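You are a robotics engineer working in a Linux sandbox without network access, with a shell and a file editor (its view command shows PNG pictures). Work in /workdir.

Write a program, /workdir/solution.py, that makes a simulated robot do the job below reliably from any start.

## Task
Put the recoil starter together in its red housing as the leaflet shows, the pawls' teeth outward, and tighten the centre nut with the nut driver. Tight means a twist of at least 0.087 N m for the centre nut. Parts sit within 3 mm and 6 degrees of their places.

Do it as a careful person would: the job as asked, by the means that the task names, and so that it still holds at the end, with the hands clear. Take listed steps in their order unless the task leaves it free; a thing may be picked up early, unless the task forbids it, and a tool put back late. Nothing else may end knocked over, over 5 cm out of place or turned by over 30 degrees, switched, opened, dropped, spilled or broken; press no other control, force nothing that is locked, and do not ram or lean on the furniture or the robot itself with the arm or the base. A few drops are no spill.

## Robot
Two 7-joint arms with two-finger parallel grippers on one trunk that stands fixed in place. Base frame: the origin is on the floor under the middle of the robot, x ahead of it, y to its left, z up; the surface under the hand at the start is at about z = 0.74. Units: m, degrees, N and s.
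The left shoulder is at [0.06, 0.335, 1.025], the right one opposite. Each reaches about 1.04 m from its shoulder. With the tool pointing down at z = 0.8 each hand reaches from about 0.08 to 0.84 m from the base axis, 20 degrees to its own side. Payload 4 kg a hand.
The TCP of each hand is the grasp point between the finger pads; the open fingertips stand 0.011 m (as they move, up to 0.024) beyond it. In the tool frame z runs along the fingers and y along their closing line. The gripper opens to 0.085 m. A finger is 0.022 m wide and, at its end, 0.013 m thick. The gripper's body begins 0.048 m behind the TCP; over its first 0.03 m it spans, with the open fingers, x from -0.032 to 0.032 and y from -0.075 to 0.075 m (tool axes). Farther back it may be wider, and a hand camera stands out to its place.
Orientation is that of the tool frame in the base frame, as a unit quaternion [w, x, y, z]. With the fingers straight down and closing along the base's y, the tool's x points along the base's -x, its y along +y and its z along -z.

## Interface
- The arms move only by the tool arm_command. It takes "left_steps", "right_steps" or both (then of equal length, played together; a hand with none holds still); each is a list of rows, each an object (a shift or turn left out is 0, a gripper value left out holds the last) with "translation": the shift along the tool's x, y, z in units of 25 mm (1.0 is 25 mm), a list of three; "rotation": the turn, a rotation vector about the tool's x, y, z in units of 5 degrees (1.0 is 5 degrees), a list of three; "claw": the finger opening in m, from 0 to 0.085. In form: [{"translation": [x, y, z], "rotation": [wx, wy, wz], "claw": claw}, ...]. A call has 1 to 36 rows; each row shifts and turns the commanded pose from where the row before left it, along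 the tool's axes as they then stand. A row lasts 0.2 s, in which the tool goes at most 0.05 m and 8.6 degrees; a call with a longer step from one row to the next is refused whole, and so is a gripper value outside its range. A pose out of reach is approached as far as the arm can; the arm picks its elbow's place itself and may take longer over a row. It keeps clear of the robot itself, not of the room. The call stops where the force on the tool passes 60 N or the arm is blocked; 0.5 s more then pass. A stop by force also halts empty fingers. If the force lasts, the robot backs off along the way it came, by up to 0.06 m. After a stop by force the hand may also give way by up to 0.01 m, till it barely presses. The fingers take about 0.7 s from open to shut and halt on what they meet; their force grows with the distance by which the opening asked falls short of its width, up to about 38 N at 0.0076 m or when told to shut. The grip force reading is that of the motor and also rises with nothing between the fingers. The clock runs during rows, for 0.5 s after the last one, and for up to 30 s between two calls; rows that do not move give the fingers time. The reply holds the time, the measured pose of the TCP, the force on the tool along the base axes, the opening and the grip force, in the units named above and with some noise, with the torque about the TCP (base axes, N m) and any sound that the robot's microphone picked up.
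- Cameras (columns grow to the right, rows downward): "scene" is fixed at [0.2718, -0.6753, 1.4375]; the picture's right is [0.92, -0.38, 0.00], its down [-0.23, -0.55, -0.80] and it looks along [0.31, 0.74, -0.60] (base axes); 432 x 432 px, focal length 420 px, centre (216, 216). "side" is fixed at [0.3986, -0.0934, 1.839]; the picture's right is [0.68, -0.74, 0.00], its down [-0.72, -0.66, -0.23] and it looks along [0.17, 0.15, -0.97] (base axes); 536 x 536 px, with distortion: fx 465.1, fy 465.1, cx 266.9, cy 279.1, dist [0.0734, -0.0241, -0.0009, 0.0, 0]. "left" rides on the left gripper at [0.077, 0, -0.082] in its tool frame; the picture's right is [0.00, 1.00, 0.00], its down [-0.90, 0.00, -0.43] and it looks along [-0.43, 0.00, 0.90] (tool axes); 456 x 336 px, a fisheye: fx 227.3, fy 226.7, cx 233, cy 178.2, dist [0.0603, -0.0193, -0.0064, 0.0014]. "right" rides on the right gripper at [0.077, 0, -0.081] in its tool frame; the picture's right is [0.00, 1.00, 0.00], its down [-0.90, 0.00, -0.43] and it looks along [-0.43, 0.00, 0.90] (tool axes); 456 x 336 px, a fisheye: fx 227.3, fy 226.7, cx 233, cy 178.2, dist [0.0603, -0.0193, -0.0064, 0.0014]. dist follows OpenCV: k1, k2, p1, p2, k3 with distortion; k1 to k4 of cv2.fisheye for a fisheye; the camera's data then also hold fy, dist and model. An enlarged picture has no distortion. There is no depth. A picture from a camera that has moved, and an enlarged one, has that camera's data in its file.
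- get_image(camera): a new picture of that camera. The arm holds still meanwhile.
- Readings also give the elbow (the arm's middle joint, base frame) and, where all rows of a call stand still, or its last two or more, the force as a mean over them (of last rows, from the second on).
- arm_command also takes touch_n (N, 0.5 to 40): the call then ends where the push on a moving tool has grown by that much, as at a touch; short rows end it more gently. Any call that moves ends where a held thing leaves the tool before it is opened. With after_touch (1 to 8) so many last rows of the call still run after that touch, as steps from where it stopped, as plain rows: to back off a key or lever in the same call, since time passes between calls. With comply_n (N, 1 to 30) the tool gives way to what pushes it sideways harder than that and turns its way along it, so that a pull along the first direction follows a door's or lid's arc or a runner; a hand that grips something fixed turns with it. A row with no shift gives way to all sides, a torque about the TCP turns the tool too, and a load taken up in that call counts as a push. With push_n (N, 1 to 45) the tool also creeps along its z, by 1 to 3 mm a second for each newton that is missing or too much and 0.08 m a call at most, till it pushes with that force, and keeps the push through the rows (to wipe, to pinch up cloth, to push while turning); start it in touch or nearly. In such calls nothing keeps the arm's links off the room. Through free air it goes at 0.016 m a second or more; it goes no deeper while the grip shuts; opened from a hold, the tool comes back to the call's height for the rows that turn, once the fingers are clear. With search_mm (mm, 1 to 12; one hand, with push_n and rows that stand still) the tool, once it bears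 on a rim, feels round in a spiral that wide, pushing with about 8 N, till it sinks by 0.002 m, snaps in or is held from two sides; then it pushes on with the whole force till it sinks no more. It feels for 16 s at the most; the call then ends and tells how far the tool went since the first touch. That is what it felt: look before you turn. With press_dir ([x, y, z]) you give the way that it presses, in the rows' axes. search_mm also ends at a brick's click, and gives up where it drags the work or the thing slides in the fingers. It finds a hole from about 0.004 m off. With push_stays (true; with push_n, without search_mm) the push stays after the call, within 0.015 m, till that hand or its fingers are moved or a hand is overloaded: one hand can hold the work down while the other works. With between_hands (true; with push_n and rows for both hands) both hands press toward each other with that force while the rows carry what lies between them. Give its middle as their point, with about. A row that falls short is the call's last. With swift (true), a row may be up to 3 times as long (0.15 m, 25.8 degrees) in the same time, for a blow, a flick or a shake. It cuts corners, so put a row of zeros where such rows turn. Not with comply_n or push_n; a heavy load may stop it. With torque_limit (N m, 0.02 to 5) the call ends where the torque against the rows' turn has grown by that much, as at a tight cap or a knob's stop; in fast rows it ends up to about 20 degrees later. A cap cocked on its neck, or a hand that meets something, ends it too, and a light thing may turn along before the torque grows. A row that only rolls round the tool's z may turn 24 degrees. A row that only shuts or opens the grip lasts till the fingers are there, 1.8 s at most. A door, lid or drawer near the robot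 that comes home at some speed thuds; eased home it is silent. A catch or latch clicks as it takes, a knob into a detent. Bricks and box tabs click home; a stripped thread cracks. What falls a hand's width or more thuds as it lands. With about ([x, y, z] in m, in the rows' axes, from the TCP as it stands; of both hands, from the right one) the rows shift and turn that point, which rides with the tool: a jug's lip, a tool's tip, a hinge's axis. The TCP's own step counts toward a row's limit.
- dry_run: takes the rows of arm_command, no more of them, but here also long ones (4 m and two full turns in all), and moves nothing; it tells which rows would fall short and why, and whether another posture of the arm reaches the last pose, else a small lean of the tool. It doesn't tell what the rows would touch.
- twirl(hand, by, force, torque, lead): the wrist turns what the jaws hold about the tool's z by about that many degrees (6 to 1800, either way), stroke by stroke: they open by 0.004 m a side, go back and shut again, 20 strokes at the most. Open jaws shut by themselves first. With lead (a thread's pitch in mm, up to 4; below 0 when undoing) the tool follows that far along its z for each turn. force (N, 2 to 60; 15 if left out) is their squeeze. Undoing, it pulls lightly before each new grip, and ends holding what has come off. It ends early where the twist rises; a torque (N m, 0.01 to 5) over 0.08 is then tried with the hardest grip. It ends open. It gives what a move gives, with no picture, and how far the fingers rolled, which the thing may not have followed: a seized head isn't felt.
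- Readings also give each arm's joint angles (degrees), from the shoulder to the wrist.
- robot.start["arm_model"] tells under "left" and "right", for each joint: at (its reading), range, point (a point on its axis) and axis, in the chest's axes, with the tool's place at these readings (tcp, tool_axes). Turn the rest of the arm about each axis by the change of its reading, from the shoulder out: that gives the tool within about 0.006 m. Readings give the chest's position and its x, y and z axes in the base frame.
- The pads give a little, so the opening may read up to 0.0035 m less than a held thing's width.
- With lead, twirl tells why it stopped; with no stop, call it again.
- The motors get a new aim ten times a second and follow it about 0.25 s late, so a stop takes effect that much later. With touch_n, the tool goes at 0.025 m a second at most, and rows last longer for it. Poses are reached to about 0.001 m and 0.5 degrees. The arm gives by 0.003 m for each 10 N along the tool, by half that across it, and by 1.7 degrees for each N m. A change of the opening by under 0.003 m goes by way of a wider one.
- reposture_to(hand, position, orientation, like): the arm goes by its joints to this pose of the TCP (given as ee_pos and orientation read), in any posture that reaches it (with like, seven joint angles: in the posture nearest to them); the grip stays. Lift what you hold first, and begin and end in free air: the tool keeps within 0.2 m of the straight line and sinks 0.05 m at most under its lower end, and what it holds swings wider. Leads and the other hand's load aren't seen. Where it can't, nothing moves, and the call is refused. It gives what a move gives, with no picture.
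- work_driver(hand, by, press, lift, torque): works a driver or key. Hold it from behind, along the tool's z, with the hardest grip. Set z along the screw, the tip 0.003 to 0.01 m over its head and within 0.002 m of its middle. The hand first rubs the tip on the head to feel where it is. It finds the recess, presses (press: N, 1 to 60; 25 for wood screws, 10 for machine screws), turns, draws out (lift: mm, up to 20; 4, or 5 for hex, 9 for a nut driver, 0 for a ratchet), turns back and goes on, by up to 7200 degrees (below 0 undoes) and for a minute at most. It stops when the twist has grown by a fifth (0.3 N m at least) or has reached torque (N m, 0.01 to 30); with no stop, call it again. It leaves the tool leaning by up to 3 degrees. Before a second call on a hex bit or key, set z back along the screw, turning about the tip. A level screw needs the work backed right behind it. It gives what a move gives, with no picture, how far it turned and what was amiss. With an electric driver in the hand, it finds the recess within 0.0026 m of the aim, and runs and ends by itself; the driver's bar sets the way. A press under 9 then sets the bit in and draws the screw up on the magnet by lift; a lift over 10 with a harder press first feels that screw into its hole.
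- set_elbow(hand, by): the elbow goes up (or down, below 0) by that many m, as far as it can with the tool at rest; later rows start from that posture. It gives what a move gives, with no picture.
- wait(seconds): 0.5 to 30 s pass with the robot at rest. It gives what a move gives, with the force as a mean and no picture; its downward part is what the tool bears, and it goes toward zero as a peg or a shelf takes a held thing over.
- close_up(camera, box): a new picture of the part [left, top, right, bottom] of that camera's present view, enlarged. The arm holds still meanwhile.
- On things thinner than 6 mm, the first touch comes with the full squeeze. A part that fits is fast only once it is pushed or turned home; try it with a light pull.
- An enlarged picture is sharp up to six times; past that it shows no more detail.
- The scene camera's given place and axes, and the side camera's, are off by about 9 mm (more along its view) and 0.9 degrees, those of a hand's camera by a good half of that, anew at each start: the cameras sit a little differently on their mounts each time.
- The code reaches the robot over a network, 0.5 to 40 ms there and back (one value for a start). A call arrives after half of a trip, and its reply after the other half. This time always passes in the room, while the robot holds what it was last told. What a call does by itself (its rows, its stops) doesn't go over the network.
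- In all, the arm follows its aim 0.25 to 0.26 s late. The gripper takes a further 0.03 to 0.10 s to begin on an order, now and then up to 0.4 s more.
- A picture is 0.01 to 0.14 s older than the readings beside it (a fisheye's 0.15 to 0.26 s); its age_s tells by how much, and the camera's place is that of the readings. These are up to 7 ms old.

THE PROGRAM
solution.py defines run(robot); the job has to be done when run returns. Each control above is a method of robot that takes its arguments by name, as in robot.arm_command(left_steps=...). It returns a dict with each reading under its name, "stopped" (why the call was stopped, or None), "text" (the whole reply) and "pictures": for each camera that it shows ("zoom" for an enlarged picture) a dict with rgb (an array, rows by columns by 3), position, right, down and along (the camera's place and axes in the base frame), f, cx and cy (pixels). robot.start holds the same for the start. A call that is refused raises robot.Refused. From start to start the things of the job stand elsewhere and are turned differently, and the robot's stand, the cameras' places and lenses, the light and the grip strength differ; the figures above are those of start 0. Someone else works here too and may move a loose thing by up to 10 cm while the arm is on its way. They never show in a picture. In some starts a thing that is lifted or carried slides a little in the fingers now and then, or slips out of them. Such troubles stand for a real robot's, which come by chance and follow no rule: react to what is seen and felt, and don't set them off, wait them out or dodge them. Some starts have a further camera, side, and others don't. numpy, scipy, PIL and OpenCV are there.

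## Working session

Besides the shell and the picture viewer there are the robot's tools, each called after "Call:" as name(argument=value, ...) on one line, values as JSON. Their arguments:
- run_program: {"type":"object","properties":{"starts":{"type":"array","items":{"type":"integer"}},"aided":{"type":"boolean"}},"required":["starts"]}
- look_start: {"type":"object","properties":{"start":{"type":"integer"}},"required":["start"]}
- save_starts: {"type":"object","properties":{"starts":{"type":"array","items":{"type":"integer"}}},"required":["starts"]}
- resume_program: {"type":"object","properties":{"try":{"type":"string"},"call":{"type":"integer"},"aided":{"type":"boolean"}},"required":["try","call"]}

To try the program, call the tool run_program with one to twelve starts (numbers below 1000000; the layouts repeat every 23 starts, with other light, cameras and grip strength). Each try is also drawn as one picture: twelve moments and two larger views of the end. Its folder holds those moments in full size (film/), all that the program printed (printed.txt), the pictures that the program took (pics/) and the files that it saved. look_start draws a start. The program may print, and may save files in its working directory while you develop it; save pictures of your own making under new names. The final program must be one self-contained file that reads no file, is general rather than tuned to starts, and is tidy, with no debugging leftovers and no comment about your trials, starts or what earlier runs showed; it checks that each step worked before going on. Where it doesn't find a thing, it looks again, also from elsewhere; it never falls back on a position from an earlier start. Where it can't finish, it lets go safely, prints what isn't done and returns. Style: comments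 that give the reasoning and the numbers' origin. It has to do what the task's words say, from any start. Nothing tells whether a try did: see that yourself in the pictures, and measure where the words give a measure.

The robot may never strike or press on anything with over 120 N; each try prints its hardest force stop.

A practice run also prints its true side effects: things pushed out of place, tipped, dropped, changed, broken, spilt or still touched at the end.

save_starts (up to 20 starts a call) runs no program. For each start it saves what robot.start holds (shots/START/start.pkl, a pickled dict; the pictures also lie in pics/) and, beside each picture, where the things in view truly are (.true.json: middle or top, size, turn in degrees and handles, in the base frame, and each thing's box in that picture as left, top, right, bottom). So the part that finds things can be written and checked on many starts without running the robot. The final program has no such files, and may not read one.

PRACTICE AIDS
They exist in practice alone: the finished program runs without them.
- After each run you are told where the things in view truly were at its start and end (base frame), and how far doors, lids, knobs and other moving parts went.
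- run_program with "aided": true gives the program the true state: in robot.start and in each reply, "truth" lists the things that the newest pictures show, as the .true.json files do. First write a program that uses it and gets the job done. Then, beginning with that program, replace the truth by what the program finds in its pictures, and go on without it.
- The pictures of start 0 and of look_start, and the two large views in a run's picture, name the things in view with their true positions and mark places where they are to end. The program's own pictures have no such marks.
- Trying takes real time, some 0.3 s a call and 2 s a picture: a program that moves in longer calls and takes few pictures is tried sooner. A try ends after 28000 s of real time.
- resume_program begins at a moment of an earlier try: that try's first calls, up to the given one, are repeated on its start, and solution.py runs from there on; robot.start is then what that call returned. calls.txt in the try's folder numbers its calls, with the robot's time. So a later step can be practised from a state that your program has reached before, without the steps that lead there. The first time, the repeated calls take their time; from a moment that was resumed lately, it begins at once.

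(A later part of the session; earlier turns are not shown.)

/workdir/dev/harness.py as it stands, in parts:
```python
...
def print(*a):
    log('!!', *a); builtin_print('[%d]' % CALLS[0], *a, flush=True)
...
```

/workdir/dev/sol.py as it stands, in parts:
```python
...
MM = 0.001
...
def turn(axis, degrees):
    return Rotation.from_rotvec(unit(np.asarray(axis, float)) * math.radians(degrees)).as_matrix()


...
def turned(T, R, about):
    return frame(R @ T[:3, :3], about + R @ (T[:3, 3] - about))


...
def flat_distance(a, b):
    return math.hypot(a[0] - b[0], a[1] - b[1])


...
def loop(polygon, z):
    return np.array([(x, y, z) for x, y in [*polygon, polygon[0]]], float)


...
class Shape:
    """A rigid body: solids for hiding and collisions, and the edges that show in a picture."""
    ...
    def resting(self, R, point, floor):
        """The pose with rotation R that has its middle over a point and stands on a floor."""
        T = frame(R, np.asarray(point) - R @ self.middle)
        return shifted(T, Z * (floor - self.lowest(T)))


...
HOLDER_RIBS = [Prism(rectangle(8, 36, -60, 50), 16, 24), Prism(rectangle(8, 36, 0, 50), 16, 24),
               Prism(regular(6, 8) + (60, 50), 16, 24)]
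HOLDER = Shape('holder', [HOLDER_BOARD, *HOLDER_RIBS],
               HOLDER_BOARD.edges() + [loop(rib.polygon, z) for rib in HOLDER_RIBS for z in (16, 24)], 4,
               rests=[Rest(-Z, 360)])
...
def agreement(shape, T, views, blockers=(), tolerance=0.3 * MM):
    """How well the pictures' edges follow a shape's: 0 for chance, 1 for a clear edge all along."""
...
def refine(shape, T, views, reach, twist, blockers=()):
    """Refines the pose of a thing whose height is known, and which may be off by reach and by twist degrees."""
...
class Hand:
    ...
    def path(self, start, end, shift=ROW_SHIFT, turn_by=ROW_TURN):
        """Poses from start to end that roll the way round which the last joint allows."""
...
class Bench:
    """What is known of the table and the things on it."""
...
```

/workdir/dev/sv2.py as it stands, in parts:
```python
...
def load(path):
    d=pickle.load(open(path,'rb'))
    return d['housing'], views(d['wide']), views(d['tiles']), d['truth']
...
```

View /workdir/v/m21.png

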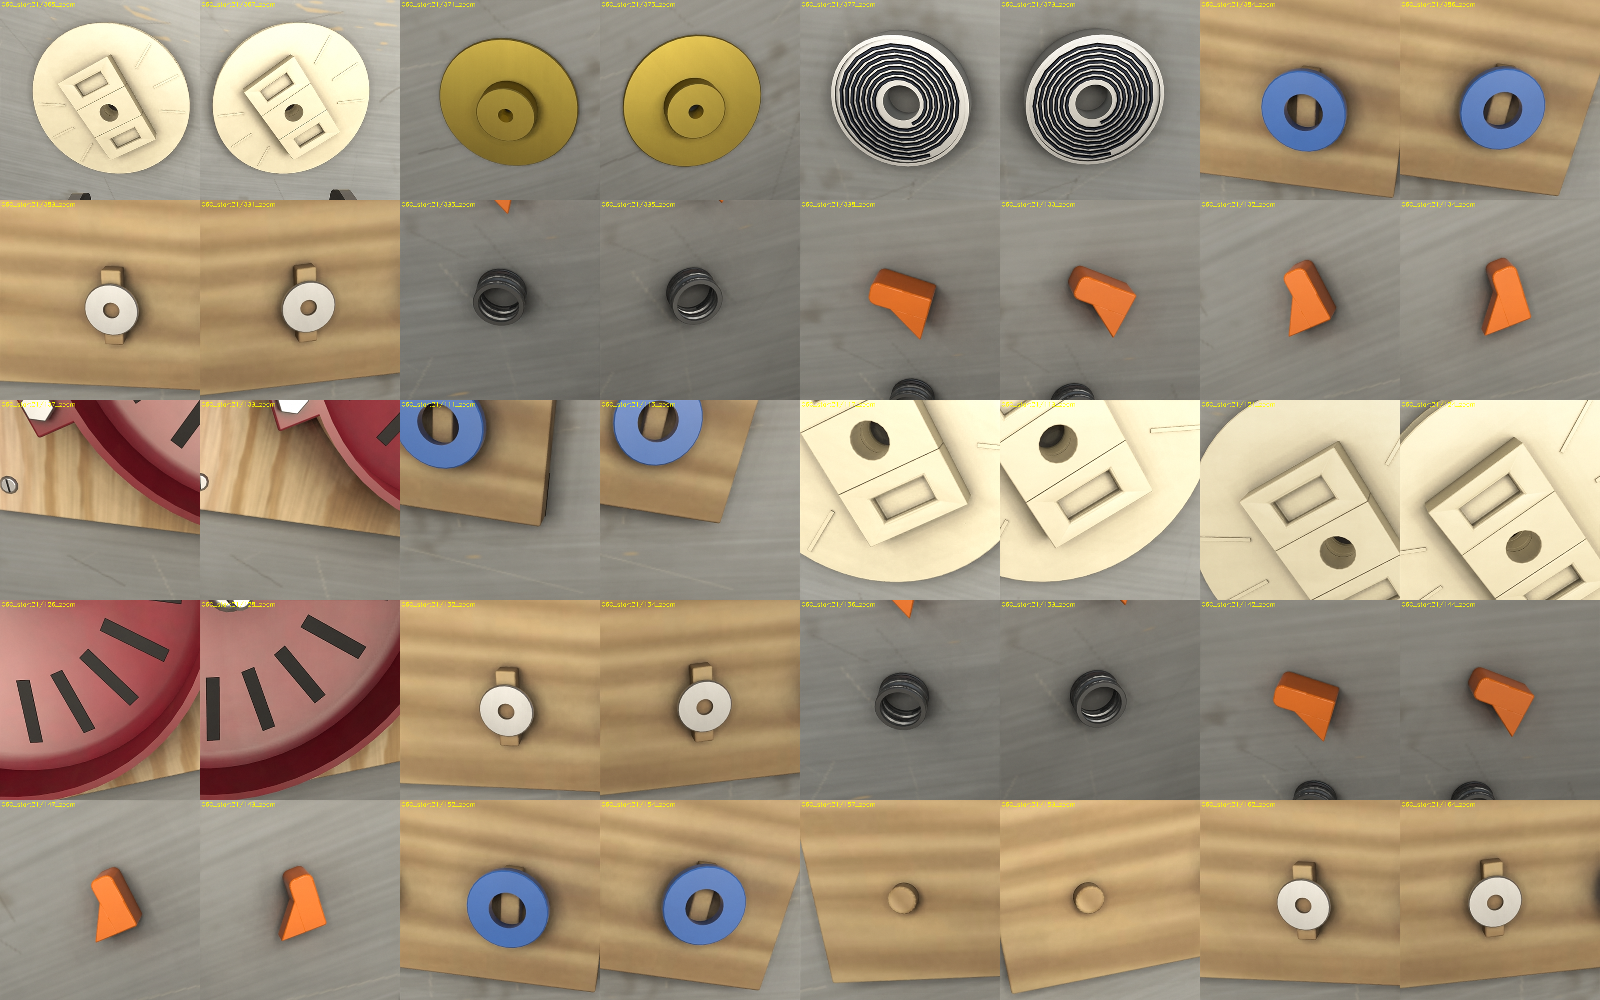

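```bash
cd /workdir; grep -h -H 'confirm holder' runs/*/log.txt | sed 's/runs\///; s/\/log.txt//' | tail -50; ls runs/*/survey_*.pkl | wc -l; grep -n -B2 -A14 '^HOLDER' src/b_shapes.py; cat dev/t11.py; cat dev/sv2.py
```

```text
050_start1:[52 69] confirm holder [2.66 1.61 2.65 1.67]
050_start1:[141 365] confirm holder [2.79 1.64 2.68 1.71]
050_start1:[187 483] confirm holder [2.81 1.65 2.69 1.71]
050_start1:[263 704] confirm holder [2.73 1.68 2.63 1.64]
050_start1:[313 848] confirm holder [2.84 1.66 2.7  1.68]
050_start1:[389 1077] confirm holder [2.75 1.67 2.67 1.7 ]
050_start11:[52 68] confirm holder [1.8  3.24 1.73 3.64]
050_start11:[177 375] confirm holder [3.91 1.87 3.3  1.79]
050_start11:[374 723] confirm holder [3.98 1.84 3.32 1.8 ]
050_start2:[52 71] confirm holder [3.64 1.75 2.18 1.52]
050_start9:[52 66] confirm holder [3.6  1.47 3.29 1.56]
052_start0:[52 68] confirm holder [2.88 1.03 2.09 0.86]
052_start0:[208 380] confirm holder [2.9  1.12 2.13 0.95]
052_start0:[312 594] confirm holder [2.9  1.05 2.08 0.66]
052_start1:[52 69] confirm holder [2.69 1.68 2.64 1.68]
052_start24:[52 73] confirm holder [2.82 1.63 2.7  1.54]
053_start12:[52 69] confirm holder [3.64 1.6  3.09 0.98]
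053_start12:[325 590] confirm holder [3.72 1.41 2.97 1.28]
053_start13:[52 68] confirm holder [2.9  1.13 1.93 1.4 ]
053_start13:[175 363] confirm holder [2.93 1.09 1.9  1.39]
053_start14:[52 73] confirm holder [2.15 1.89 2.68 1.36]
053_start14:[159 324] confirm holder [2.17 1.96 2.72 1.37]
053_start14:[521 1149] confirm holder [2.99 1.25 2.16 1.9 ]
053_start15:[52 74] confirm holder [2.92 1.85 2.72 1.88]
054_start14:[52 72] confirm holder [3.19 1.47 2.25 1.42]
054_start14:[132 292] confirm holder [1.49 0.81 2.32 0.84]
054_start14:[287 584] confirm holder [2.44 0.82 1.51 0.81]
055_start14:[52 72] confirm holder [2.65 0.88 2.73 0.96]
055_start14:[220 418] confirm holder [2.84 0.92 1.76 0.89]
055_start14:[629 1277] confirm holder [3.87 0.88 2.7  0.86]
055_start14:[669 1342] confirm holder [2.89 0.87 1.73 0.85]
055_start14:[711 1412] confirm holder [3.77 1.76 2.61 1.74]
055_start14:[753 1480] confirm holder [2.83 0.87 1.69 0.85]
055_start14:[795 1548] confirm holder [3.87 1.77 2.69 1.74]
056_start14:[52 71] confirm holder [1.71 0.86 3.23 0.93]
056_start14:[109 202] confirm holder [1.81 1.03 2.84 0.89]
056_start14:[179 412] confirm holder [2.67 1.64 3.65 1.76]
056_start14:[229 556] confirm holder [1.75 0.86 2.73 0.95]
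056_start14:[299 756] confirm holder [1.66 0.87 2.55 0.93]
056_start14:[355 920] confirm holder [1.75 0.84 2.73 0.91]
056_start14:[421 1108] confirm holder [2.85 0.91 1.82 0.81]
057_start14:[52 70] confirm holder [2.63 0.93 1.73 0.84]
058_start16:[52 70] confirm holder [3.69 1.34 3.1  1.47]
058_start16:[239 472] confirm holder [3.77 1.08 3.13 1.45]
058_start17:[52 72] confirm holder [3.58 1.52 3.19 1.6 ]
058_start17:[435 750] confirm holder [3.84 1.49 3.21 1.58]
059_start18:[52 68] confirm holder [2.82 0.59 2.34 0.63]
059_start18:[244 464] confirm holder [2.7  0.58 2.38 0.62]
059_start19:[52 72] confirm holder [2.86 1.08 2.28 0.92]
061_start21:[52 71] confirm holder [4.08 1.72 3.94 1.7 ]
106
245-
246-# The holder is a board with two ribs along y, on which the washers lie, and a peg.
247:HOLDER_BOARD = Prism(rectangle(200, 180), 0, 16)
248:HOLDER_RIBS = [Prism(rectangle(8, 36, -60, 50), 16, 24), Prism(rectangle(8, 36, 0, 50), 16, 24),
249-               Prism(regular(6, 8) + (60, 50), 16, 24)]
250:HOLDER = Shape('holder', [HOLDER_BOARD, *HOLDER_RIBS],
251-               HOLDER_BOARD.edges() + [loop(rib.polygon, z) for rib in HOLDER_RIBS for z in (16, 24)], 4,
252-               rests=[Rest(-Z, 360)])
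253-
254-# The leaflet is an A3 sheet that rises along x from its lower edge, which is the y axis.
255-LEAFLET_SLOPE = 60
256-LEAFLET_SHEET = Prism(rectangle(297, 420, 148.5), -150, 0)
257-LEAFLET = Shape('leaflet', [LEAFLET_SHEET], [[(60, -210, 0), (0, -210, 0), (0, 210, 0), (60, 210, 0)]], 5)
258-
259-
260-def tip_length(opening):
261-    """How far the fingertips stand beyond the TCP; they swing on an arc as they open."""
262-    return float(np.interp(opening, [0, 0.022, 0.034, 0.045, 0.058, 0.07, 0.085],
263-                           [0.0241, 0.024, 0.023, 0.0217, 0.0191, 0.0161, 0.0108]))
264-
from t2 import *
import sys, sol; sol.log=print
d=pickle.load(open(sys.argv[1],'rb')); SH={v.name:v for v in globals().values() if isinstance(v,Shape)}
B=Bench(d['things'][0][1])
for n,T,m,s in d['things'][1:]:
    t=Thing(SH[n],T); t.measured,t.seated=m,s; B.things.append(t); print(n,t.centre.round(3),T[:3,3].round(3))
views=[]
for v in d['views']:
    w=View.__new__(View); w.__dict__.update(v); w.fields={}; views.append(w)
shape=SH[d['shape']]
score,t=B.identify(shape,views,d['guess'],d['reach'],d['lost'])
print(score,t.centre,B.room(t),t.bottom-B.table,B.is_plausible(t,False),B.support(t.centre), agreement(shape,t.pose,views))
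guess=d['guess']; blockers, floor = B.blockers(guess), B.support(guess)[0]
poses = [shape.resting(R, guess, floor) for R in shape.attitudes(12)]
for s,T in locate(shape, poses, views, d['reach'], .7*MM, 3, blockers): print(round(s,2), shape.centre(T)*1e3, (shape.lowest(T)-B.table)*1e3, T[:3,2])
print(guess*1e3, [ (v.eye-guess).round(3) for v in views])
Image.fromarray(np.hstack([v.rgb for v in views])).save('/workdir/v/a.png')
import sys, pickle, time; sys.path.insert(0,'/workdir/dev')
from sol import *
import sol; sol.log=lambda *a: print(*a)
np.set_printoptions(suppress=True, precision=3, linewidth=200)
TRUE = {HOLDER: 'holder', REEL: 'reel', PLATE: 'plate', CASSETTE: 'cassette', BLUE_WASHER: 'blue', STEEL_WASHER: 'steel', PAWL: 'pawl', SPRING: 'friction', NUT: 'centre nut', DRIVER: 'driver', LEAFLET: 'leaflet'}
def views(ds):
    out=[]
    for d in ds:
        v=View.__new__(View); v.__dict__.update(d); v.fields={}; out.append(v)
    return out
def load(path):
    d=pickle.load(open(path,'rb'))
    return d['housing'], views(d['wide']), views(d['tiles']), d['truth']
def evaluate(path):
    H, wide, tiles, truth = load(path)
    bench=Bench(H); t0=time.process_time(); out=[]
    bench.add_leaflet(wide)
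    tl=[t for t in truth if 'leaflet' in t['name']][0]
    if bench.things[-1].shape is LEAFLET:
        T=bench.things[-1].pose; c=apply(T,[.1485,0,0])
        out.append('leaf(%.0f,%.0f;%.0f)'%(*((c-tl['centre'])[:2]*1e3), wrap(heading(T[:3,0])-tl['yaw']-90,180)))
    else: out.append('LEAFLET MISSING')
    for shape in (HOLDER, REEL, PLATE, CASSETTE, DRIVER, BLUE_WASHER, STEEL_WASHER, PAWL, PAWL, SPRING, NUT):
        t1=time.process_time()
        tr=[t for t in truth if TRUE[shape] in t['name']]
        found=bench.sightings(shape, wide if shape.radius>.025 else tiles, 12, False)
        rank=None
        for i,th in enumerate(found):
            d=min(flat_distance(th.centre,t['centre']) for t in tr) if tr else 9
            if d<(.012 if shape.radius<.1 else .03): rank=i; break
        if rank is None:
            out.append(f'{TRUE[shape].upper()} MISSING({len(found)},{[t["centre"] for t in tr]})'); continue
        other=max([f.merit for f in found if min(flat_distance(f.centre,t['centre']) for t in tr)>.03],default=0)
        th=found[rank]; extra=''
        if shape in (HOLDER, DRIVER):
            ok=bench.confirm(th,tiles); bench.things.remove(th); tl=[v for v in tiles if flat_distance(v.target, th.centre)<.22]
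            d=min(flat_distance(th.centre,t['centre']) for t in tr)
            extra=' s%.1f y%.0f'%(agreement(shape, th.pose, tl)*len(tl), wrap(heading(th.pose[:3,0 if shape is HOLDER else 2])-tr[0]['yaw']))
        bench.things.append(th)
        out.append('%s%s %.2f/%.2f d%.0f%s'%(TRUE[shape], '' if rank==0 else f' RANK{rank}', th.merit, other, d*1e3, extra))
    print(path.split('/')[-2], ' | '.join(out), 'cpu %.0f'%(time.process_time()-t0), flush=True)
if __name__=='__main__':
    for p in sys.argv[1:]: evaluate(p)
```

```bash
cd /workdir; cat src/b_shapes.py
```

```text
# ------------------------------------------------------------------------------------------------ shapes
# Shapes are given in millimetres, with the origin under their middle and z up as assembled.

class Lathe:
    """A body of revolution about z, from (z, radius) pairs and the radius of its bore."""

    def __init__(self, profile, bore=0.0):
        self.z, self.r = np.array(profile, float).T * MM
        self.bore = bore * MM

    def distance(self, P):
        rho, z = np.hypot(P[..., 0], P[..., 1]), P[..., 2]
        d = np.maximum(rho - np.interp(z, self.z, self.r), np.maximum(self.z[0] - z, z - self.z[-1]))
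        return np.maximum(d, self.bore - rho) if self.bore else d

    def outline(self, eye, spacing):
        """Points and directions of the two lines along which a ray from the eye grazes the side."""
        n = max(2, round((self.z[-1] - self.z[0]) / spacing))
        z = self.z[0] + (np.arange(n) + 0.5) / n * (self.z[-1] - self.z[0])
        r = np.interp(z, self.z, self.r)
        slope = (np.interp(z + 0.1 * MM, self.z, self.r) - r) / (0.1 * MM)
        cosine = (r + slope * (eye[2] - z)) / (math.hypot(eye[0], eye[1]) + 1e-9)
        z, r, slope, cosine = (np.tile(v[np.abs(cosine) < 0.95], 2) for v in (z, r, slope, cosine))
        a = math.atan2(eye[1], eye[0]) + np.arccos(cosine) * np.repeat([1, -1], len(z) // 2)
        return (np.c_[r * np.cos(a), r * np.sin(a), z],
                unit(np.c_[slope * np.cos(a), slope * np.sin(a), np.ones(len(z))]))

    def skin(self):
        heights = np.linspace(self.z[0], self.z[-1], 2 + int((self.z[-1] - self.z[0]) / (4 * MM)))
        rings = [(np.interp(z, self.z, self.r), z) for z in heights]
        if self.bore:
            rings.append((self.bore, self.z[-1]))
        return np.vstack([sample(ring(r / MM, z / MM), 3 * MM)[0] for r, z in rings])


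class Prism:
    """An upright prism on a convex polygon whose corners run anticlockwise, with a bore of some radius along z."""

    def __init__(self, polygon, bottom, top, bore=0.0):
        self.polygon, self.bottom, self.top, self.bore = np.array(polygon, float), bottom, top, bore * MM
        side = np.roll(self.polygon, -1, 0) - self.polygon
        self.normals = unit(np.c_[side[:, 1], -side[:, 0]])
        self.offsets = (self.normals * self.polygon).sum(1) * MM

    def distance(self, P):
        side = (P[..., :2] @ self.normals.T - self.offsets).max(-1)
        d = np.maximum(side, np.maximum(self.bottom * MM - P[..., 2], P[..., 2] - self.top * MM))
        return np.maximum(d, self.bore - np.hypot(P[..., 0], P[..., 1])) if self.bore else d

    def edges(self):
        return ([loop(self.polygon, self.bottom), loop(self.polygon, self.top)]
                + [[(x, y, self.bottom), (x, y, self.top)] for x, y in self.polygon])

    def corners(self):
        return np.vstack([loop(self.polygon, self.bottom)[1:], loop(self.polygon, self.top)[1:]]) * MM

    def skin(self):
        return np.vstack([self.corners()] + [sample(edge, 3 * MM)[0] for edge in self.edges()])


def rectangle(length, width, x=0.0, y=0.0, yaw=0.0):
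    corners = np.array([(-1, -1), (1, -1), (1, 1), (-1, 1)]) * (length / 2, width / 2) + (x, y)
    return corners @ turn(Z, yaw)[:2, :2].T


def regular(radius, sides):
    a = np.arange(sides) * 2 * math.pi / sides
    return radius * np.c_[np.cos(a), np.sin(a)]


def loop(polygon, z):
    return np.array([(x, y, z) for x, y in [*polygon, polygon[0]]], float)


def ring(radius, z):
    return loop(regular(radius, 72), z)


def sample(line, spacing):
    """Evenly spaced points on a polyline, and its direction at each."""
    line = np.array(line, float) * MM
    step = np.diff(line, axis=0)
    ends = np.r_[0, np.cumsum(np.linalg.norm(step, axis=1))]
    n = max(round(ends[-1] / spacing), 12 if len(line) > 12 else 1)
    s = (np.arange(n) + 0.5) / n * ends[-1]
    i = np.searchsorted(ends, s) - 1
    return line[i] + unit(step[i]) * (s - ends[i])[:, None], unit(step[i])


class Rest:
    """A way in which a part can lie.

    down is the part's own direction that then points down, and period the yaw after which it looks the same
    (0 if it is round). A part that lies wrongly is next turned onto another side; it may be let go short of
    that by some degrees, as it topples the rest of the way."""

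    def __init__(self, down, period=0, onto=None, short=0):
        self.down, self.period, self.onto, self.short = unit(np.array(down, float)), period, onto, short

    def rotations(self, step):
        return [turn(Z, yaw) @ swing(self.down, -Z) for yaw in np.arange(0, max(self.period, 1), step)]


class Pinch:
    """A direction in which the fingers can close on a part, and the part's width that way.

    patch lies midway between the two faces that the pads meet, and ledge is the height of any wider portion
    under the pads. A rough pinch will do to move a part, but not to fit it."""

    def __init__(self, axis, width, xs, ys, zs, ledge=0, rough=False):
        self.axis, self.width, self.ledge, self.rough = axis, width * MM, ledge * MM, rough
        self.patch = np.array(list(itertools.product(xs, ys, zs)), float) * MM


def diameters(width, bottom, top, angles=range(0, 180, 10), **options):
    return [Pinch(turn(Z, a) @ X, width, [0], [0], np.linspace(bottom, top, 8), **options) for a in angles]


class Shape:
    """A rigid body: solids for hiding and collisions, and the edges that show in a picture."""

    def __init__(self, name, solids, edges, spacing, rests=(Rest(-Z),), pinches=()):
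        self.name, self.solids, self.spacing, self.rests, self.pinches = name, solids, spacing * MM, rests, pinches
        self.points, self.directions = map(np.vstack, zip(*(sample(e, self.spacing) for e in edges)))
        self.skin = np.vstack([solid.skin() for solid in solids])
        self.middle = (self.skin.min(0) + self.skin.max(0)) / 2
        self.radius = np.linalg.norm(self.skin - self.middle, axis=1).max()
        self.height = self.skin[:, 2].max()

    def distance(self, P):
        """Roughly the distance of points from the body, negative inside it."""
        return np.min([solid.distance(P) for solid in self.solids], axis=0)

    def hides(self, P, eye, steps):
        """Whether the body stands between points and the eye, all in its own frame."""
        path = P[:, None] + unit(eye - P)[:, None] * steps[:, None]
        return (self.distance(path) < -0.1 * MM).any(1)

    def seen(self, T, eye, blockers=()):
        """The edge points and their directions that an eye sees with the body at T."""
        own_eye = apply(inv(T), eye)
        parts = [(self.points, self.directions)]
        parts += [s.outline(own_eye, self.spacing) for s in self.solids if isinstance(s, Lathe)]
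        P, D = map(np.vstack, zip(*parts))
        keep = ~self.hides(P, own_eye, np.geomspace(0.4 * MM, 2 * self.radius, 14))
        P, D = apply(T, P[keep]), D[keep] @ T[:3, :3].T
        for shape, pose in blockers:
            keep = ~shape.hides(apply(inv(pose), P), apply(inv(pose), eye), np.arange(2, 90, 2) * MM)
            P, D = P[keep], D[keep]
        return P, D

    def attitudes(self, step, leaning=False):
        """The rotations in which the body may lie flat, or those in which it may lean on something."""
        flat = [R for rest in self.rests for R in rest.rotations(step)]
        if not leaning:
            return flat
        tilts = [(14, 45), (28, 30), (42, 30), (56, 30)] if len(flat) < 50 else [(25, 60)]
        return [turn(turn(Z, a) @ X, tilt) @ R for tilt, apart in tilts for a in range(0, 360, apart) for R in flat]

    def centre(self, T):
        return apply(T, self.middle)

    def lowest(self, T):
        return apply(T, self.skin)[:, 2].min()

    def resting(self, R, point, floor):
        """The pose with rotation R that has its middle over a point and stands on a floor."""
        T = frame(R, np.asarray(point) - R @ self.middle)
        return shifted(T, Z * (floor - self.lowest(T)))


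def tube(name, radius, bore, height, spacing, coils=(), **options):
    circles = [(radius, 0), (radius, height), (bore, 0), (bore, height)] + [(radius, z) for z in coils]
    return Shape(name, [Lathe([(0, radius), (height, radius)], bore)], [ring(*c) for c in circles], spacing, **options)


# The sizes are those of the edges as they show; the edges are bevelled by about 0.3 mm.
# A disc that lies upside down topples right way up once it has been turned 25 degrees past standing on its edge.
EITHER_WAY_UP = [Rest(-Z), Rest(Z, onto=-Z, short=65)]
CASSETTE = tube('spring cassette', 29, 7.7, 12, 3, rests=EITHER_WAY_UP,
                pinches=[*diameters(58, 3.5, 12), *diameters(58, 0, 8.5, rough=True)])
COILS = Shape('coils', CASSETTE.solids, [ring(radius, 12) for radius in (14, 18, 22)], 3)      # on the cassette's top
BLUE_WASHER = tube('blue washer', 16.9, 7.7, 4.9, 2, pinches=diameters(33.8, 1.5, 4.9))
STEEL_WASHER = tube('steel washer', 10.7, 3.35, 1.9, 1.5, pinches=diameters(21.4, 0, 1.9))
SPRING = tube('friction spring', 10.1, 8, 12, 1.5, coils=[6], rests=[Rest(-Z), Rest(Y, 180, onto=-Z, short=25)],
              pinches=[*diameters(20.2, 2, 10), Pinch(Z, 12, [-8, 0, 8], [-4, 0, 4], [6], rough=True)])
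PLATE = Shape('guide plate', [Lathe([(0, 33.7), (2.3, 33.7)], 3.5), Lathe([(2.3, 13.7), (12, 13.7)], 3.5)],
              [ring(33.7, 0), ring(33.7, 2.3), ring(13.7, 2.3), ring(13.7, 12), ring(3.5, 12), ring(3.5, 0)], 3,
              rests=EITHER_WAY_UP, pinches=[*diameters(27.4, 5.5, 12, ledge=2.3), *diameters(67.4, 0, 2.3, rough=True)])

NUT_BODY = Prism(regular(5.6, 6), 0, 4.7)       # M6: 10 mm across the flats, corners on x
NUT = Shape('centre nut', [NUT_BODY], NUT_BODY.edges() + [ring(3.45, 0), ring(3.45, 4.7)], 0.9,
            rests=[Rest(-Z, 60), Rest(Y, 180, onto=-Z, short=30)],
            pinches=[*diameters(9.8, 0, 4.7, (30, 90, 150)), *diameters(11.2, 0, 4.7, rough=True),
                     Pinch(Z, 4.7, [-3, 3], [-3, 0, 3], [2.35], rough=True)])

POCKET_X, POCKET_DEPTH = 27, 5.5                # the pockets lie on the reel's x axis
REEL_BLOCK = Prism(rectangle(79.8, 47.6), 16, 29.8, 7.7)
REEL = Shape('rope reel', [Lathe([(0, 69.8), (16, 69.8)], 7.7), REEL_BLOCK],
             [ring(69.8, 0), ring(69.8, 16), ring(7.7, 29.8), *REEL_BLOCK.edges(),
              *(loop(rectangle(11.6, 25.5, x), 29.8) for x in (POCKET_X, -POCKET_X))], 3, rests=[Rest(-Z, 180)],
             pinches=[Pinch(Y, 47.6, [-8, 0, 8], [0], [20, 24, 28], ledge=16)])

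# The pawl is a bar along y, rounded at -y. Its tooth points along x and is flush with the bar's top.
# It stays upright only if it is set down squarely, but topples safely onto its broad back.
PAWL_BAR = Prism([(4.8, 11.9), (-4.8, 11.9), (-4.8, -9.4), (-4.1, -11.2), (-2.3, -11.9), (2.3, -11.9), (4.1, -11.2),
                  (4.8, -9.4)], 0, 14.9)
PAWL_TOOTH = Prism([(4, 11.9), (4, -2.7), (4.8, -2.7), (14.7, 11.9)], 6.8, 14.9)
PAWL = Shape('pawl', [PAWL_BAR, PAWL_TOOTH],
             [loop(PAWL_BAR.polygon, 0), loop([*PAWL_BAR.polygon[1:], *PAWL_TOOTH.polygon[2:]], 14.9),
              [(4.8, 11.9, 0), (4.8, 11.9, 6.8), (14.7, 11.9, 6.8), (4.8, -2.7, 6.8)],
              [(14.7, 11.9, 6.8), (14.7, 11.9, 14.9)], [(-4.8, 11.9, 0), (-4.8, 11.9, 14.9)]], 1.5,
             rests=[Rest(-Z, 360), Rest(-X, 360, onto=-Z, short=6), Rest(Z, 360, onto=-X, short=25),
                    Rest(Y, 360, onto=-X, short=30), Rest(-Y, 360, onto=-X, short=30),
                    Rest((0.91, -0.41, 0), 360, onto=Y, short=28), Rest((0.57, 0, -0.82), 360, onto=-Z, short=0)],
             pinches=[Pinch(Y, 23.8, [-2, 0, 2], [0], range(1, 15)),
                      Pinch(Z, 14.9, [-4, 0, 4], range(-10, 11, 2), [7.45], rough=True),
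                      Pinch(X, 9.6, [0], [-9, -7.5, -6], range(2, 15, 2), rough=True)])

# The driver's origin is the mouth of its socket; z runs to the end of the handle, which is 34 mm wide and
# 30 mm high as it lies. It rests on the socket and the handle, so its axis rises by 2.5 degrees.
SOCKET_PROFILE = [(0, 7.3), (22.5, 7.3), (28.5, 3.1)]
SOCKET = Shape('socket', [Lathe(SOCKET_PROFILE)], [ring(r, z) for z, r in SOCKET_PROFILE], 0.9)
DRIVER = Shape('nut driver', [Lathe([*SOCKET_PROFILE, (125.5, 3.1)]),
                              Lathe([(125.5, 8), (127.5, 11.5), (132.5, 13.2), (146.5, 12.3), (160.5, 15), (175.5, 16.5),
                                     (215.5, 16.8), (222.5, 16), (227.5, 13), (230.5, 7)])],
               [ring(7.3, 0), ring(8, 125.5), ring(9, 230)], 2.5, rests=[Rest((1, 0, -0.04), 360)])


def lying_driver(point, yaw, floor, pitch=0):
    return DRIVER.resting(turn(Z, yaw) @ turn(Y, pitch) @ swing(DRIVER.rests[0].down, -Z), point, floor)


# Heights on the housing count from the table top, and one ear points along -x.
FLOOR, POST_TOP, STUD_TOP = 16, 72, 96
SLOT_RADIUS, SLOT_HEIGHT = 56 * MM, 16 * MM   # 18 dark slots, the first at 10 degrees
BOARD = Prism(rectangle(199, 229), 0, 12)
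EARS = [Prism(rectangle(17, 18, 90, 0, a), 12, 42) for a in (60, 180, 300)]
HOUSING = Shape('housing', [BOARD, *EARS, Lathe([(12, 82), (FLOOR, 82)]), Lathe([(FLOOR, 82), (42, 82)], 79.5),
                            Lathe([(FLOOR, 7), (70, 7), (POST_TOP, 5.4)]), Lathe([(POST_TOP, 3), (STUD_TOP, 3)])],
                [*(edge for solid in (BOARD, *EARS) for edge in solid.edges()),
                 *(loop(rectangle(27.5, 5, 56, 0, a), FLOOR) for a in range(10, 360, 20)),
                 *(ring(*circle) for circle in ((82, 12), (82, 42), (79.5, 42), (79.5, FLOOR), (7, FLOOR), (7, 70)))], 4)
SCREWS = np.vstack([loop(rectangle(177, 206), 12)[1:], loop(regular(93, 6)[1::2], 42)[1:]]) * MM

# The holder is a board with two ribs along y, on which the washers lie, and a peg.
HOLDER_BOARD = Prism(rectangle(200, 180), 0, 16)
HOLDER_RIBS = [Prism(rectangle(8, 36, -60, 50), 16, 24), Prism(rectangle(8, 36, 0, 50), 16, 24),
               Prism(regular(6, 8) + (60, 50), 16, 24)]
HOLDER = Shape('holder', [HOLDER_BOARD, *HOLDER_RIBS],
               HOLDER_BOARD.edges() + [loop(rib.polygon, z) for rib in HOLDER_RIBS for z in (16, 24)], 4,
               rests=[Rest(-Z, 360)])

# The leaflet is an A3 sheet that rises along x from its lower edge, which is the y axis.
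LEAFLET_SLOPE = 60
LEAFLET_SHEET = Prism(rectangle(297, 420, 148.5), -150, 0)
LEAFLET = Shape('leaflet', [LEAFLET_SHEET], [[(60, -210, 0), (0, -210, 0), (0, 210, 0), (60, 210, 0)]], 5)


def tip_length(opening):
    """How far the fingertips stand beyond the TCP; they swing on an arc as they open."""
    return float(np.interp(opening, [0, 0.022, 0.034, 0.045, 0.058, 0.07, 0.085],
                           [0.0241, 0.024, 0.023, 0.0217, 0.0191, 0.0161, 0.0108]))


def gripper_boxes(width, play=0.0):
    """The gripper as boxes in the tool frame (rows of x0, x1, y0, y1, z0, z1), the eight of the fingers first.

    They take in the room that each finger needs to open by play."""
    y, out, tip = width / 2 / MM, (width / 2 + play) / MM, tip_length(width) / MM
    finger = [(-11, 11, y, out + 7.5, tip - 5, tip), (-11, 11, y, out + 13.5, tip - 42, tip - 5),
              (-19, 19, y, out + 33, tip - 62, tip - 42), (-20, 20, y, 76, -95, tip - 58)]
    mirrored = [(x0, x1, -y1, -y0, z0, z1) for x0, x1, y0, y1, z0, z1 in finger]
    body = [(-32, 32, -45, 45, -100, -46.5), (-46, 46, -46, 46, -330, -100), (-63, -38, -18, 18, -122, -83),
            (40, 100, -17, 17, -125, -81), (40, 82, -52, 52, -172, -140)]
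    return np.array(finger + mirrored + body) * MM


class Fingers:
    """The two fingers at some opening, as something that hides edges from the hand's camera."""

    def __init__(self, opening):
        self.boxes = gripper_boxes(opening)[[0, 1, 2, 4, 5, 6]] + np.tile([-0.7 * MM, 0.7 * MM], 3)

    def distance(self, P):
        return box_distance(P, self.boxes)

    hides = Shape.hides


def box_corners(boxes):
    return boxes[:, list(itertools.product((0, 1), (2, 3), (4, 5)))].reshape(-1, 3)


def box_distance(P, boxes):
    beyond = np.maximum(boxes[:, 0::2] - P[..., None, :], P[..., None, :] - boxes[:, 1::2])
    return (np.linalg.norm(np.maximum(beyond, 0), axis=-1) + np.minimum(beyond.max(-1), 0)).min(-1)
```

```bash
cd /workdir; cat src/c_view.py
```

```text
# ------------------------------------------------------------------------------------------------ vision

class View:
    """A picture with its lens and the camera's pose (x right, y down, z along the view)."""

    def __init__(self, picture, pose):
        self.rgb = np.asarray(picture['rgb'])[..., :3]
        self.focal = np.array([picture['f'], picture.get('fy', picture['f'])], float)
        self.principal = np.array([picture['cx'], picture['cy']], float)
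        self.fisheye = picture['dist'] if picture.get('model') == 'fisheye' else None
        self.pose, self.eye = pose, pose[:3, 3]
        self.fields = {}

    def _bend(self, theta):
        return theta * (1 + sum(k * theta ** (2 * i + 2) for i, k in enumerate(self.fisheye)))

    def project(self, P):
        v = (np.asarray(P) - self.eye) @ self.pose[:3, :3]
        if self.fisheye is None:
            return self.principal + self.focal * v[..., :2] / np.maximum(v[..., 2:], 1e-3)
        rho = np.linalg.norm(v[..., :2], axis=-1, keepdims=True) + 1e-12
        return self.principal + self.focal * v[..., :2] / rho * self._bend(np.arctan2(rho, v[..., 2:]))

    def ray(self, uv):
        v = (np.asarray(uv, float) - self.principal) / self.focal
        if self.fisheye is not None:
            rho = np.linalg.norm(v, axis=-1, keepdims=True) + 1e-12
            theta = np.linspace(0, 1.4, 200)
            v = v / rho * np.tan(np.interp(rho, self._bend(theta), theta))
        return unit(np.concatenate([v, np.ones_like(v[..., :1])], -1) @ self.pose[:3, :3].T)

    def on_level(self, uv, z):
        ray = self.ray(uv)
        return self.eye + ray * (z - self.eye[2]) / np.minimum(ray[..., 2:], -0.05)

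    def inside(self, uv, margin=2):
        return ((uv >= margin) & (uv < np.array(self.rgb.shape[1::-1]) - 1 - margin)).all(-1)

    def scale(self, point):
        """Pixels per metre at a point."""
        return self.focal[0] / max(np.dot(point - self.eye, self.pose[:3, 2]), 0.02)

    def plan(self, centre, half, pixel):
        """The picture as it falls on the level square round a point, and each pixel's place there."""
        g = np.arange(-half, half, pixel)
        P = np.dstack([*np.meshgrid(centre[0] + g, centre[1] + g), np.full((len(g), len(g)), centre[2])])
        smooth = cv2.GaussianBlur(self.rgb, (0, 0), 0.4 * pixel * self.scale(centre))
        return lookup(smooth, self.project(P)), P

    def tones(self):
        return tones(self.rgb, 0.8)

    def field(self, blur):
        blur = round(max(blur, 0.8) * 4) / 4
        if blur not in self.fields:
            self.fields[blur] = edge_field(self.rgb, blur)
        return self.fields[blur]

    def edges(self, shape, T, blockers=()):
        """A shape's visible edge points, with their pixels and their normals in the picture."""
        P, D = shape.seen(T, self.eye, blockers)
        uv = self.project(P)
        along = self.project(P + 0.1 * MM * D) - uv
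        return P, uv, unit(np.c_[along[:, 1], -along[:, 0]])


LYING = [2 * MM, 2 * MM, 0.02 * MM, 0.03, 0.03, 5]        # the slack of a thing that lies on a known level
FAINT_EDGE = 0.02       # the table's brush marks and the cameras' grain stay below this step per blur radius


def lookup(image, uv):
    uv = np.asarray(uv, np.float32)
    return cv2.remap(image, uv[..., 0], uv[..., 1], cv2.INTER_LINEAR)


def tones(rgb, blur):
    """The smoothed picture on a logarithmic scale, on which an edge's step hardly depends on the light."""
    return cv2.GaussianBlur(np.log(rgb.astype(np.float32) + 25), (0, 0), blur)


def edge_field(rgb, blur):
    """Edge directions as doubled-angle vectors: about 1 long on a clear edge and 0 on a plain surface."""
    smooth = tones(rgb, 0.8 * blur)
    gx, gy = (cv2.Sobel(smooth, cv2.CV_32F, i, 1 - i, scale=blur / 8) for i in (1, 0))
    xx, xy, yy = (cv2.GaussianBlur((a * b).mean(2), (0, 0), 0.6 * blur) for a, b in ((gx, gx), (gx, gy), (gy, gy)))
    return np.dstack([xx - yy, 2 * xy]) / (xx + yy + FAINT_EDGE ** 2)[..., None]


def doubled(normals):
    return np.c_[normals[:, 0] ** 2 - normals[:, 1] ** 2, 2 * normals[:, 0] * normals[:, 1]]


def agreement(shape, T, views, blockers=(), tolerance=0.3 * MM):
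    """How well the pictures' edges follow a shape's: 0 for chance, 1 for a clear edge all along."""
    scores = []
    for view in views:
        _, uv, normals = view.edges(shape, T, blockers)
        keep = view.inside(uv)
        if keep.sum() < 8:
            scores.append(0.0)
            continue
        field = view.field(tolerance * view.scale(shape.centre(T)))
        scores.append((lookup(field, uv[None, keep])[0] * doubled(normals[keep])).sum(1).mean())
    return float(np.mean(scores))


def novelty(shape, T, view, known, tolerance):
    """Like agreement, but it does not count edges that run along known ones (their pixels and normals)."""
    _, uv, normals = view.edges(shape, T)
    scale = view.scale(shape.centre(T))
    scores = (lookup(view.field(tolerance * scale), uv[None])[0] * doubled(normals)).sum(1)
    near = (np.abs(known[0] - uv.mean(0)) < 1.5 * shape.radius * scale).all(1)
    apart, across = (uv[:, None] - known[0][near]) / scale, known[1][near]
    explained = ((np.abs((apart * across).sum(2)) < tolerance + 0.8 * MM) & (np.abs(normals @ across.T) > 0.8)
                 & (np.linalg.norm(apart, axis=2) < tolerance + 2.5 * MM)).any(1)
    return float((scores * view.inside(uv) * np.where(explained, 0.25, 1)).mean())


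# What sets the small parts off from table, wood and housing: orange, bright metal, blue and black.
TINTS = {PAWL: lambda r, g, b: 2 * np.minimum(r - g, g - b), NUT: lambda r, g, b: b,
         STEEL_WASHER: lambda r, g, b: 0.5 * b, BLUE_WASHER: lambda r, g, b: 0.5 * (b - r),
         SPRING: lambda r, g, b: -0.4 * r}


def standout(shape, T, view):
    """A bonus of up to 0.3 for a part that has more of its own tint than anything round it."""
    if shape not in TINTS:
        return 0.0
    centre = shape.centre(T)
    uv = view.project(centre)
    body = view.project(apply(T, shape.skin)) - uv
    around = regular((shape.radius + 2.5 * MM) * view.scale(centre), 24)
    inner, outer = (np.percentile(TINTS[shape](*lookup(view.tones, uv + spots[None])[0].T), 92)
                    for spots in (np.vstack([0.45 * body, 0.85 * body]), around))
    return float(np.clip(inner - outer, -0.3, 0.3))


def search(shape, poses, view, reach, tolerance, blockers=()):
    """Slides the edges of each pose over the picture, level and up to reach to every side.

    Returns a map of the agreement for each pose, and the shift that each cell of the maps stands for."""
    outlines = [view.edges(shape, T, blockers) for T in poses]
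    points = np.vstack([P for P, _, _ in outlines] + [poses[0][:3, 3]])
    height = np.median(points[:, 2])
    centre = view.on_level(view.project(points.mean(0)), height)
    pixel = tolerance / 1.5
    spots = [(view.on_level(uv, height) - centre)[:, :2] / pixel for _, uv, _ in outlines]
    size, n = int(np.abs(np.vstack(spots)).max(initial=0)) + 2, round(reach / pixel)
    image, places = view.plan(centre, (size + n + 0.25) * pixel, pixel)
    field = edge_field(image, 1.5) * view.inside(view.project(places), 2 + 3 * tolerance * view.scale(centre))[..., None]
    maps, field = [], cv2.split(field.astype(np.float32))
    for (_, uv, normals), spot in zip(outlines, spots):
        along = (view.on_level(uv + normals[:, ::-1] * (1, -1), height) - centre)[:, :2] / pixel - spot
        template = np.zeros((2 * size + 1, 2 * size + 1, 2), np.float32)
        u, v = np.round(spot + size).astype(int).T
        np.add.at(template, (v, u), -doubled(unit(along)) / max(len(uv), 20))
        maps.append(sum(cv2.matchTemplate(f, t, cv2.TM_CCORR) for f, t in zip(field, cv2.split(template))))
    return np.array(maps), places[size:-size, size:-size] - centre


def fit(shape, T, views, slack, reach=1.5 * MM, blockers=(), axes=np.eye(3)):
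    """Refines a pose until the shape's edges lie on the pictures' edges.

    slack tells how far the pose may be off along (metres) and about (degrees) each of the axes."""
    stiffness = 1 / np.r_[slack[:3], np.radians(slack[3:])] ** 2
    moved = np.zeros(6)
    images = [tones(view.rgb, max(0.8, 0.15 * MM * view.scale(shape.centre(T)))) for view in views]
    for width in np.geomspace(reach, 0.35 * MM, 7):
        centre = shape.centre(T)
        rows, misses, weights = [], [], []
        for view, image in zip(views, images):
            P, uv, normals = view.edges(shape, T, blockers)
            keep = view.inside(uv, 4)
            if keep.sum() < 4:
                continue
            P, uv, normals = P[keep], uv[keep], normals[keep]
            span = max(width * view.scale(centre), 1.5)
            offsets = np.arange(-round(4 * span) - 2, round(4 * span) + 3) / 2
            across = uv[:, None] + offsets[:, None] * normals[:, None]
            sideways = 1.5 * normals[:, None, ::-1] * (1, -1)
            profile = sum(lookup(image, across + k * sideways) for k in (-1, 0, 1)) / 3
            step = np.linalg.norm(profile[:, 4:] - profile[:, :-4], axis=2)
            offsets = offsets[2:-2]
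            # Of the steps along each normal, the clear and near one is taken.
            crest = (step >= np.roll(step, 1, 1)) & (step >= np.roll(step, -1, 1))
            merit = crest * step / (step + 0.15) * np.exp(-0.5 * (offsets / span) ** 2)
            pick = merit[:, 1:-1].argmax(1) + 1
            left, top, right = (step[np.arange(len(P)), pick + k] for k in (-1, 0, 1))
            found = offsets[pick] + np.clip(0.25 * (right - left) / np.maximum(2 * top - left - right, 1e-6), -.25, .25)
            slope = np.stack([((view.project(P + MM * a) - uv) * normals).sum(1) / MM for a in np.eye(3)], 1)
            size = np.linalg.norm(slope, axis=1)
            rows.append(np.c_[slope @ axes, np.cross(P - centre, slope) @ axes] / size[:, None])
            misses.append(found / size)
            weights.append(merit.any(1) * top / (top + 0.08))
        if not rows:
            break
        J, miss, weight = np.vstack(rows), np.concatenate(misses), np.concatenate(weights)
        change = np.zeros(6)
        for _ in range(4):      # an edge is taken to be good to 0.5 mm, as neighbouring points err together
            w = weight / (1 + ((miss - J @ change) / (0.6 * width)) ** 2) / (0.5 * MM) ** 2
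            change = np.linalg.solve((J.T * w) @ J + np.diag(stiffness), (J.T * w) @ miss - stiffness * moved)
        moved += change
        T = shifted(turned(T, Rotation.from_rotvec(axes @ change[3:]).as_matrix(), centre), axes @ change[:3])
    return T


def best_fit(shape, starts, views, enough, slack, reach=1.5 * MM, blockers=(), axes=np.eye(3)):
    """Fits from one start after another, the likeliest first, till one agrees enough. Returns (agreement, pose)."""
    best = (-1.0, None)
    for start in starts:
        pose = fit(shape, start, views, slack, reach, blockers, axes)
        score = agreement(shape, pose, views, blockers)
        if score > best[0] + 0.01:
            best = score, pose
        if score > enough:
            break
    return best


def refine(shape, T, views, reach, twist, blockers=()):
    """Refines the pose of a thing whose height is known, and which may be off by reach and by twist degrees."""
    step = math.degrees(1.5 * MM / shape.radius)
    poses = [turned(T, turn(Z, k * step), shape.centre(T)) for k in range(-int(twist / step), int(twist / step) + 1)]
    searches = [search(shape, poses, view, reach, 0.9 * MM, blockers) for view in views]
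    shifts = searches[0][1]
    total = sum(maps for maps, _ in searches) - 0.05 * np.linalg.norm(shifts, axis=2) / reach
    k, i, j = np.unravel_index(total.argmax(), total.shape)
    return fit(shape, shifted(poses[k], shifts[i, j]), views, LYING, blockers=blockers)


def locate(shape, poses, views, reach, tolerance, tilt, blockers=()):
    """Finds which of some poses a thing has, and where, in pictures from two sides. Returns (agreement, pose) pairs.

    The poses may be off by reach to every side and tilted by some degrees; their height does not matter."""
    centres = np.array([shape.centre(T) for T in poses])
    scores, spots = 0, []
    for view in views:
        maps, shifts = search(shape, poses, view, reach, tolerance, blockers)
        maps = (maps - 0.05 * np.linalg.norm(shifts, axis=2) / reach).reshape(len(poses), -1)      # of twins, the nearer
        scores = scores + maps.max(1)
        spots.append(view.project(centres + shifts.reshape(-1, 3)[maps.argmax(1)]))
    results = [(0.0, poses[0])]
    for i in np.argsort(-scores)[:5]:
        T = shifted(poses[i], triangulate(views, [uv[i] for uv in spots]) - centres[i])
        if abs(T[2, 3] - poses[i][2, 3]) < 70 * MM:
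            T = fit(shape, T, views, [3 * MM] * 3 + [tilt, tilt, 10], 2.1 * tolerance, blockers)
            # A few edges would agree by chance, so most of the thing has to be in sight.
            shown, whole = (sum(len(shape.seen(T, view.eye, b)[0]) for view in views) for b in (blockers, ()))
            results.append((agreement(shape, T, views, blockers) * min(1.0, shown / (0.7 * whole)), T))
    return results


def triangulate(views, pixels):
    A, b = np.zeros((3, 3)), np.zeros(3)
    for view, uv in zip(views, pixels):
        ray = view.ray(uv)
        across = np.eye(3) - np.outer(ray, ray)
        A, b = A + across, b + across @ view.eye
    return np.linalg.lstsq(A, b, rcond=None)[0]


def channels(rgb):
    return cv2.split(cv2.GaussianBlur(rgb.astype(np.float32), (0, 0), 0.8))


def is_red(rgb):
    r, g, b = channels(rgb)
    return (r - g > 0.28 * r + 4) & (b > g - 0.07 * r)


def is_warm(rgb):
    """Orange, also where glare has paled it to the colour of wood."""
    r, g, b = channels(rgb)
    return (r - b > 0.27 * r) & (r - g > 0.1 * r) & (g > b)


def blobs(mask):
    """The connected patches of a mask, largest first."""
    count, labels, stats, _ = cv2.connectedComponentsWithStats(mask.astype(np.uint8), connectivity=4)
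    order = sorted(range(1, count), key=lambda i: -stats[i, cv2.CC_STAT_AREA])
    return [labels == i for i in order[:40] if stats[i, cv2.CC_STAT_AREA] > 8]


def pixels(mask):
    return np.argwhere(mask)[:, ::-1].astype(float)
```

```bash
cd /workdir; nproc; cat > dev/t13.py <<'EOF'
from sv2 import *
import glob
from multiprocessing import Pool
sol.log=lambda *a: None
RIBS = Shape('ribs', HOLDER.solids, [loop(rib.polygon, z) for rib in HOLDER_RIBS for z in (16, 24)], 2)
def one(path):
    try: H, wide, tiles, truth = load(path)
    except Exception as e: return path+' bad'
    tr=[t for t in truth if 'holder' in t['name']]
    if not tr: return None
    bench=Bench(H); c=np.array(tr[0]['centre'])
    tl=[v for v in tiles if flat_distance(v.target,c)<.22]
    T0=HOLDER.resting(turn(Z,tr[0]['yaw']),c,bench.table)
    out=[]
    for y in (0,180):
        T=refine(HOLDER,turned(T0,turn(Z,y),c),tl,20*MM,5)
        out.append((agreement(HOLDER,T,tl)*len(tl), agreement(RIBS,T,tl)*len(tl), agreement(RIBS,T,tl,tolerance=.8*MM)*len(tl), T))
    T=out[0][3]; F=turned(T,turn(Z,180),T[:3,3])
    return '%-36s n%d whole %.2f %.2f | ribs %.2f %.2f | wide tol %.2f %.2f'%(path[5:],len(tl),out[0][0],out[1][0],out[0][1],out[1][1],out[0][2],out[1][2])
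if __name__=='__main__':
    paths=sorted(glob.glob('runs/*/survey_*.pkl'))
    with Pool(4) as p:
        for r in p.imap(one,paths):
            if r: print(r,flush=True)
EOF
timeout 560 env PYTHONPATH=dev python3 dev/t13.py > v/t13.txt 2>&1; wc -l v/t13.txt; awk 'NR%1==0' v/t13.txt | cut -c1-110 | head -100
```

```text
2
8 v/t13.txt
Traceback (most recent call last):
  File "/workdir/dev/t13.py", line 1, in <module>
    from sv2 import *
  File "/workdir/dev/sv2.py", line 2, in <module>
    from sol import *
  File "/workdir/dev/sol.py", line 20, in <module>
    import cv2
ModuleNotFoundError: No module named 'cv2'
```

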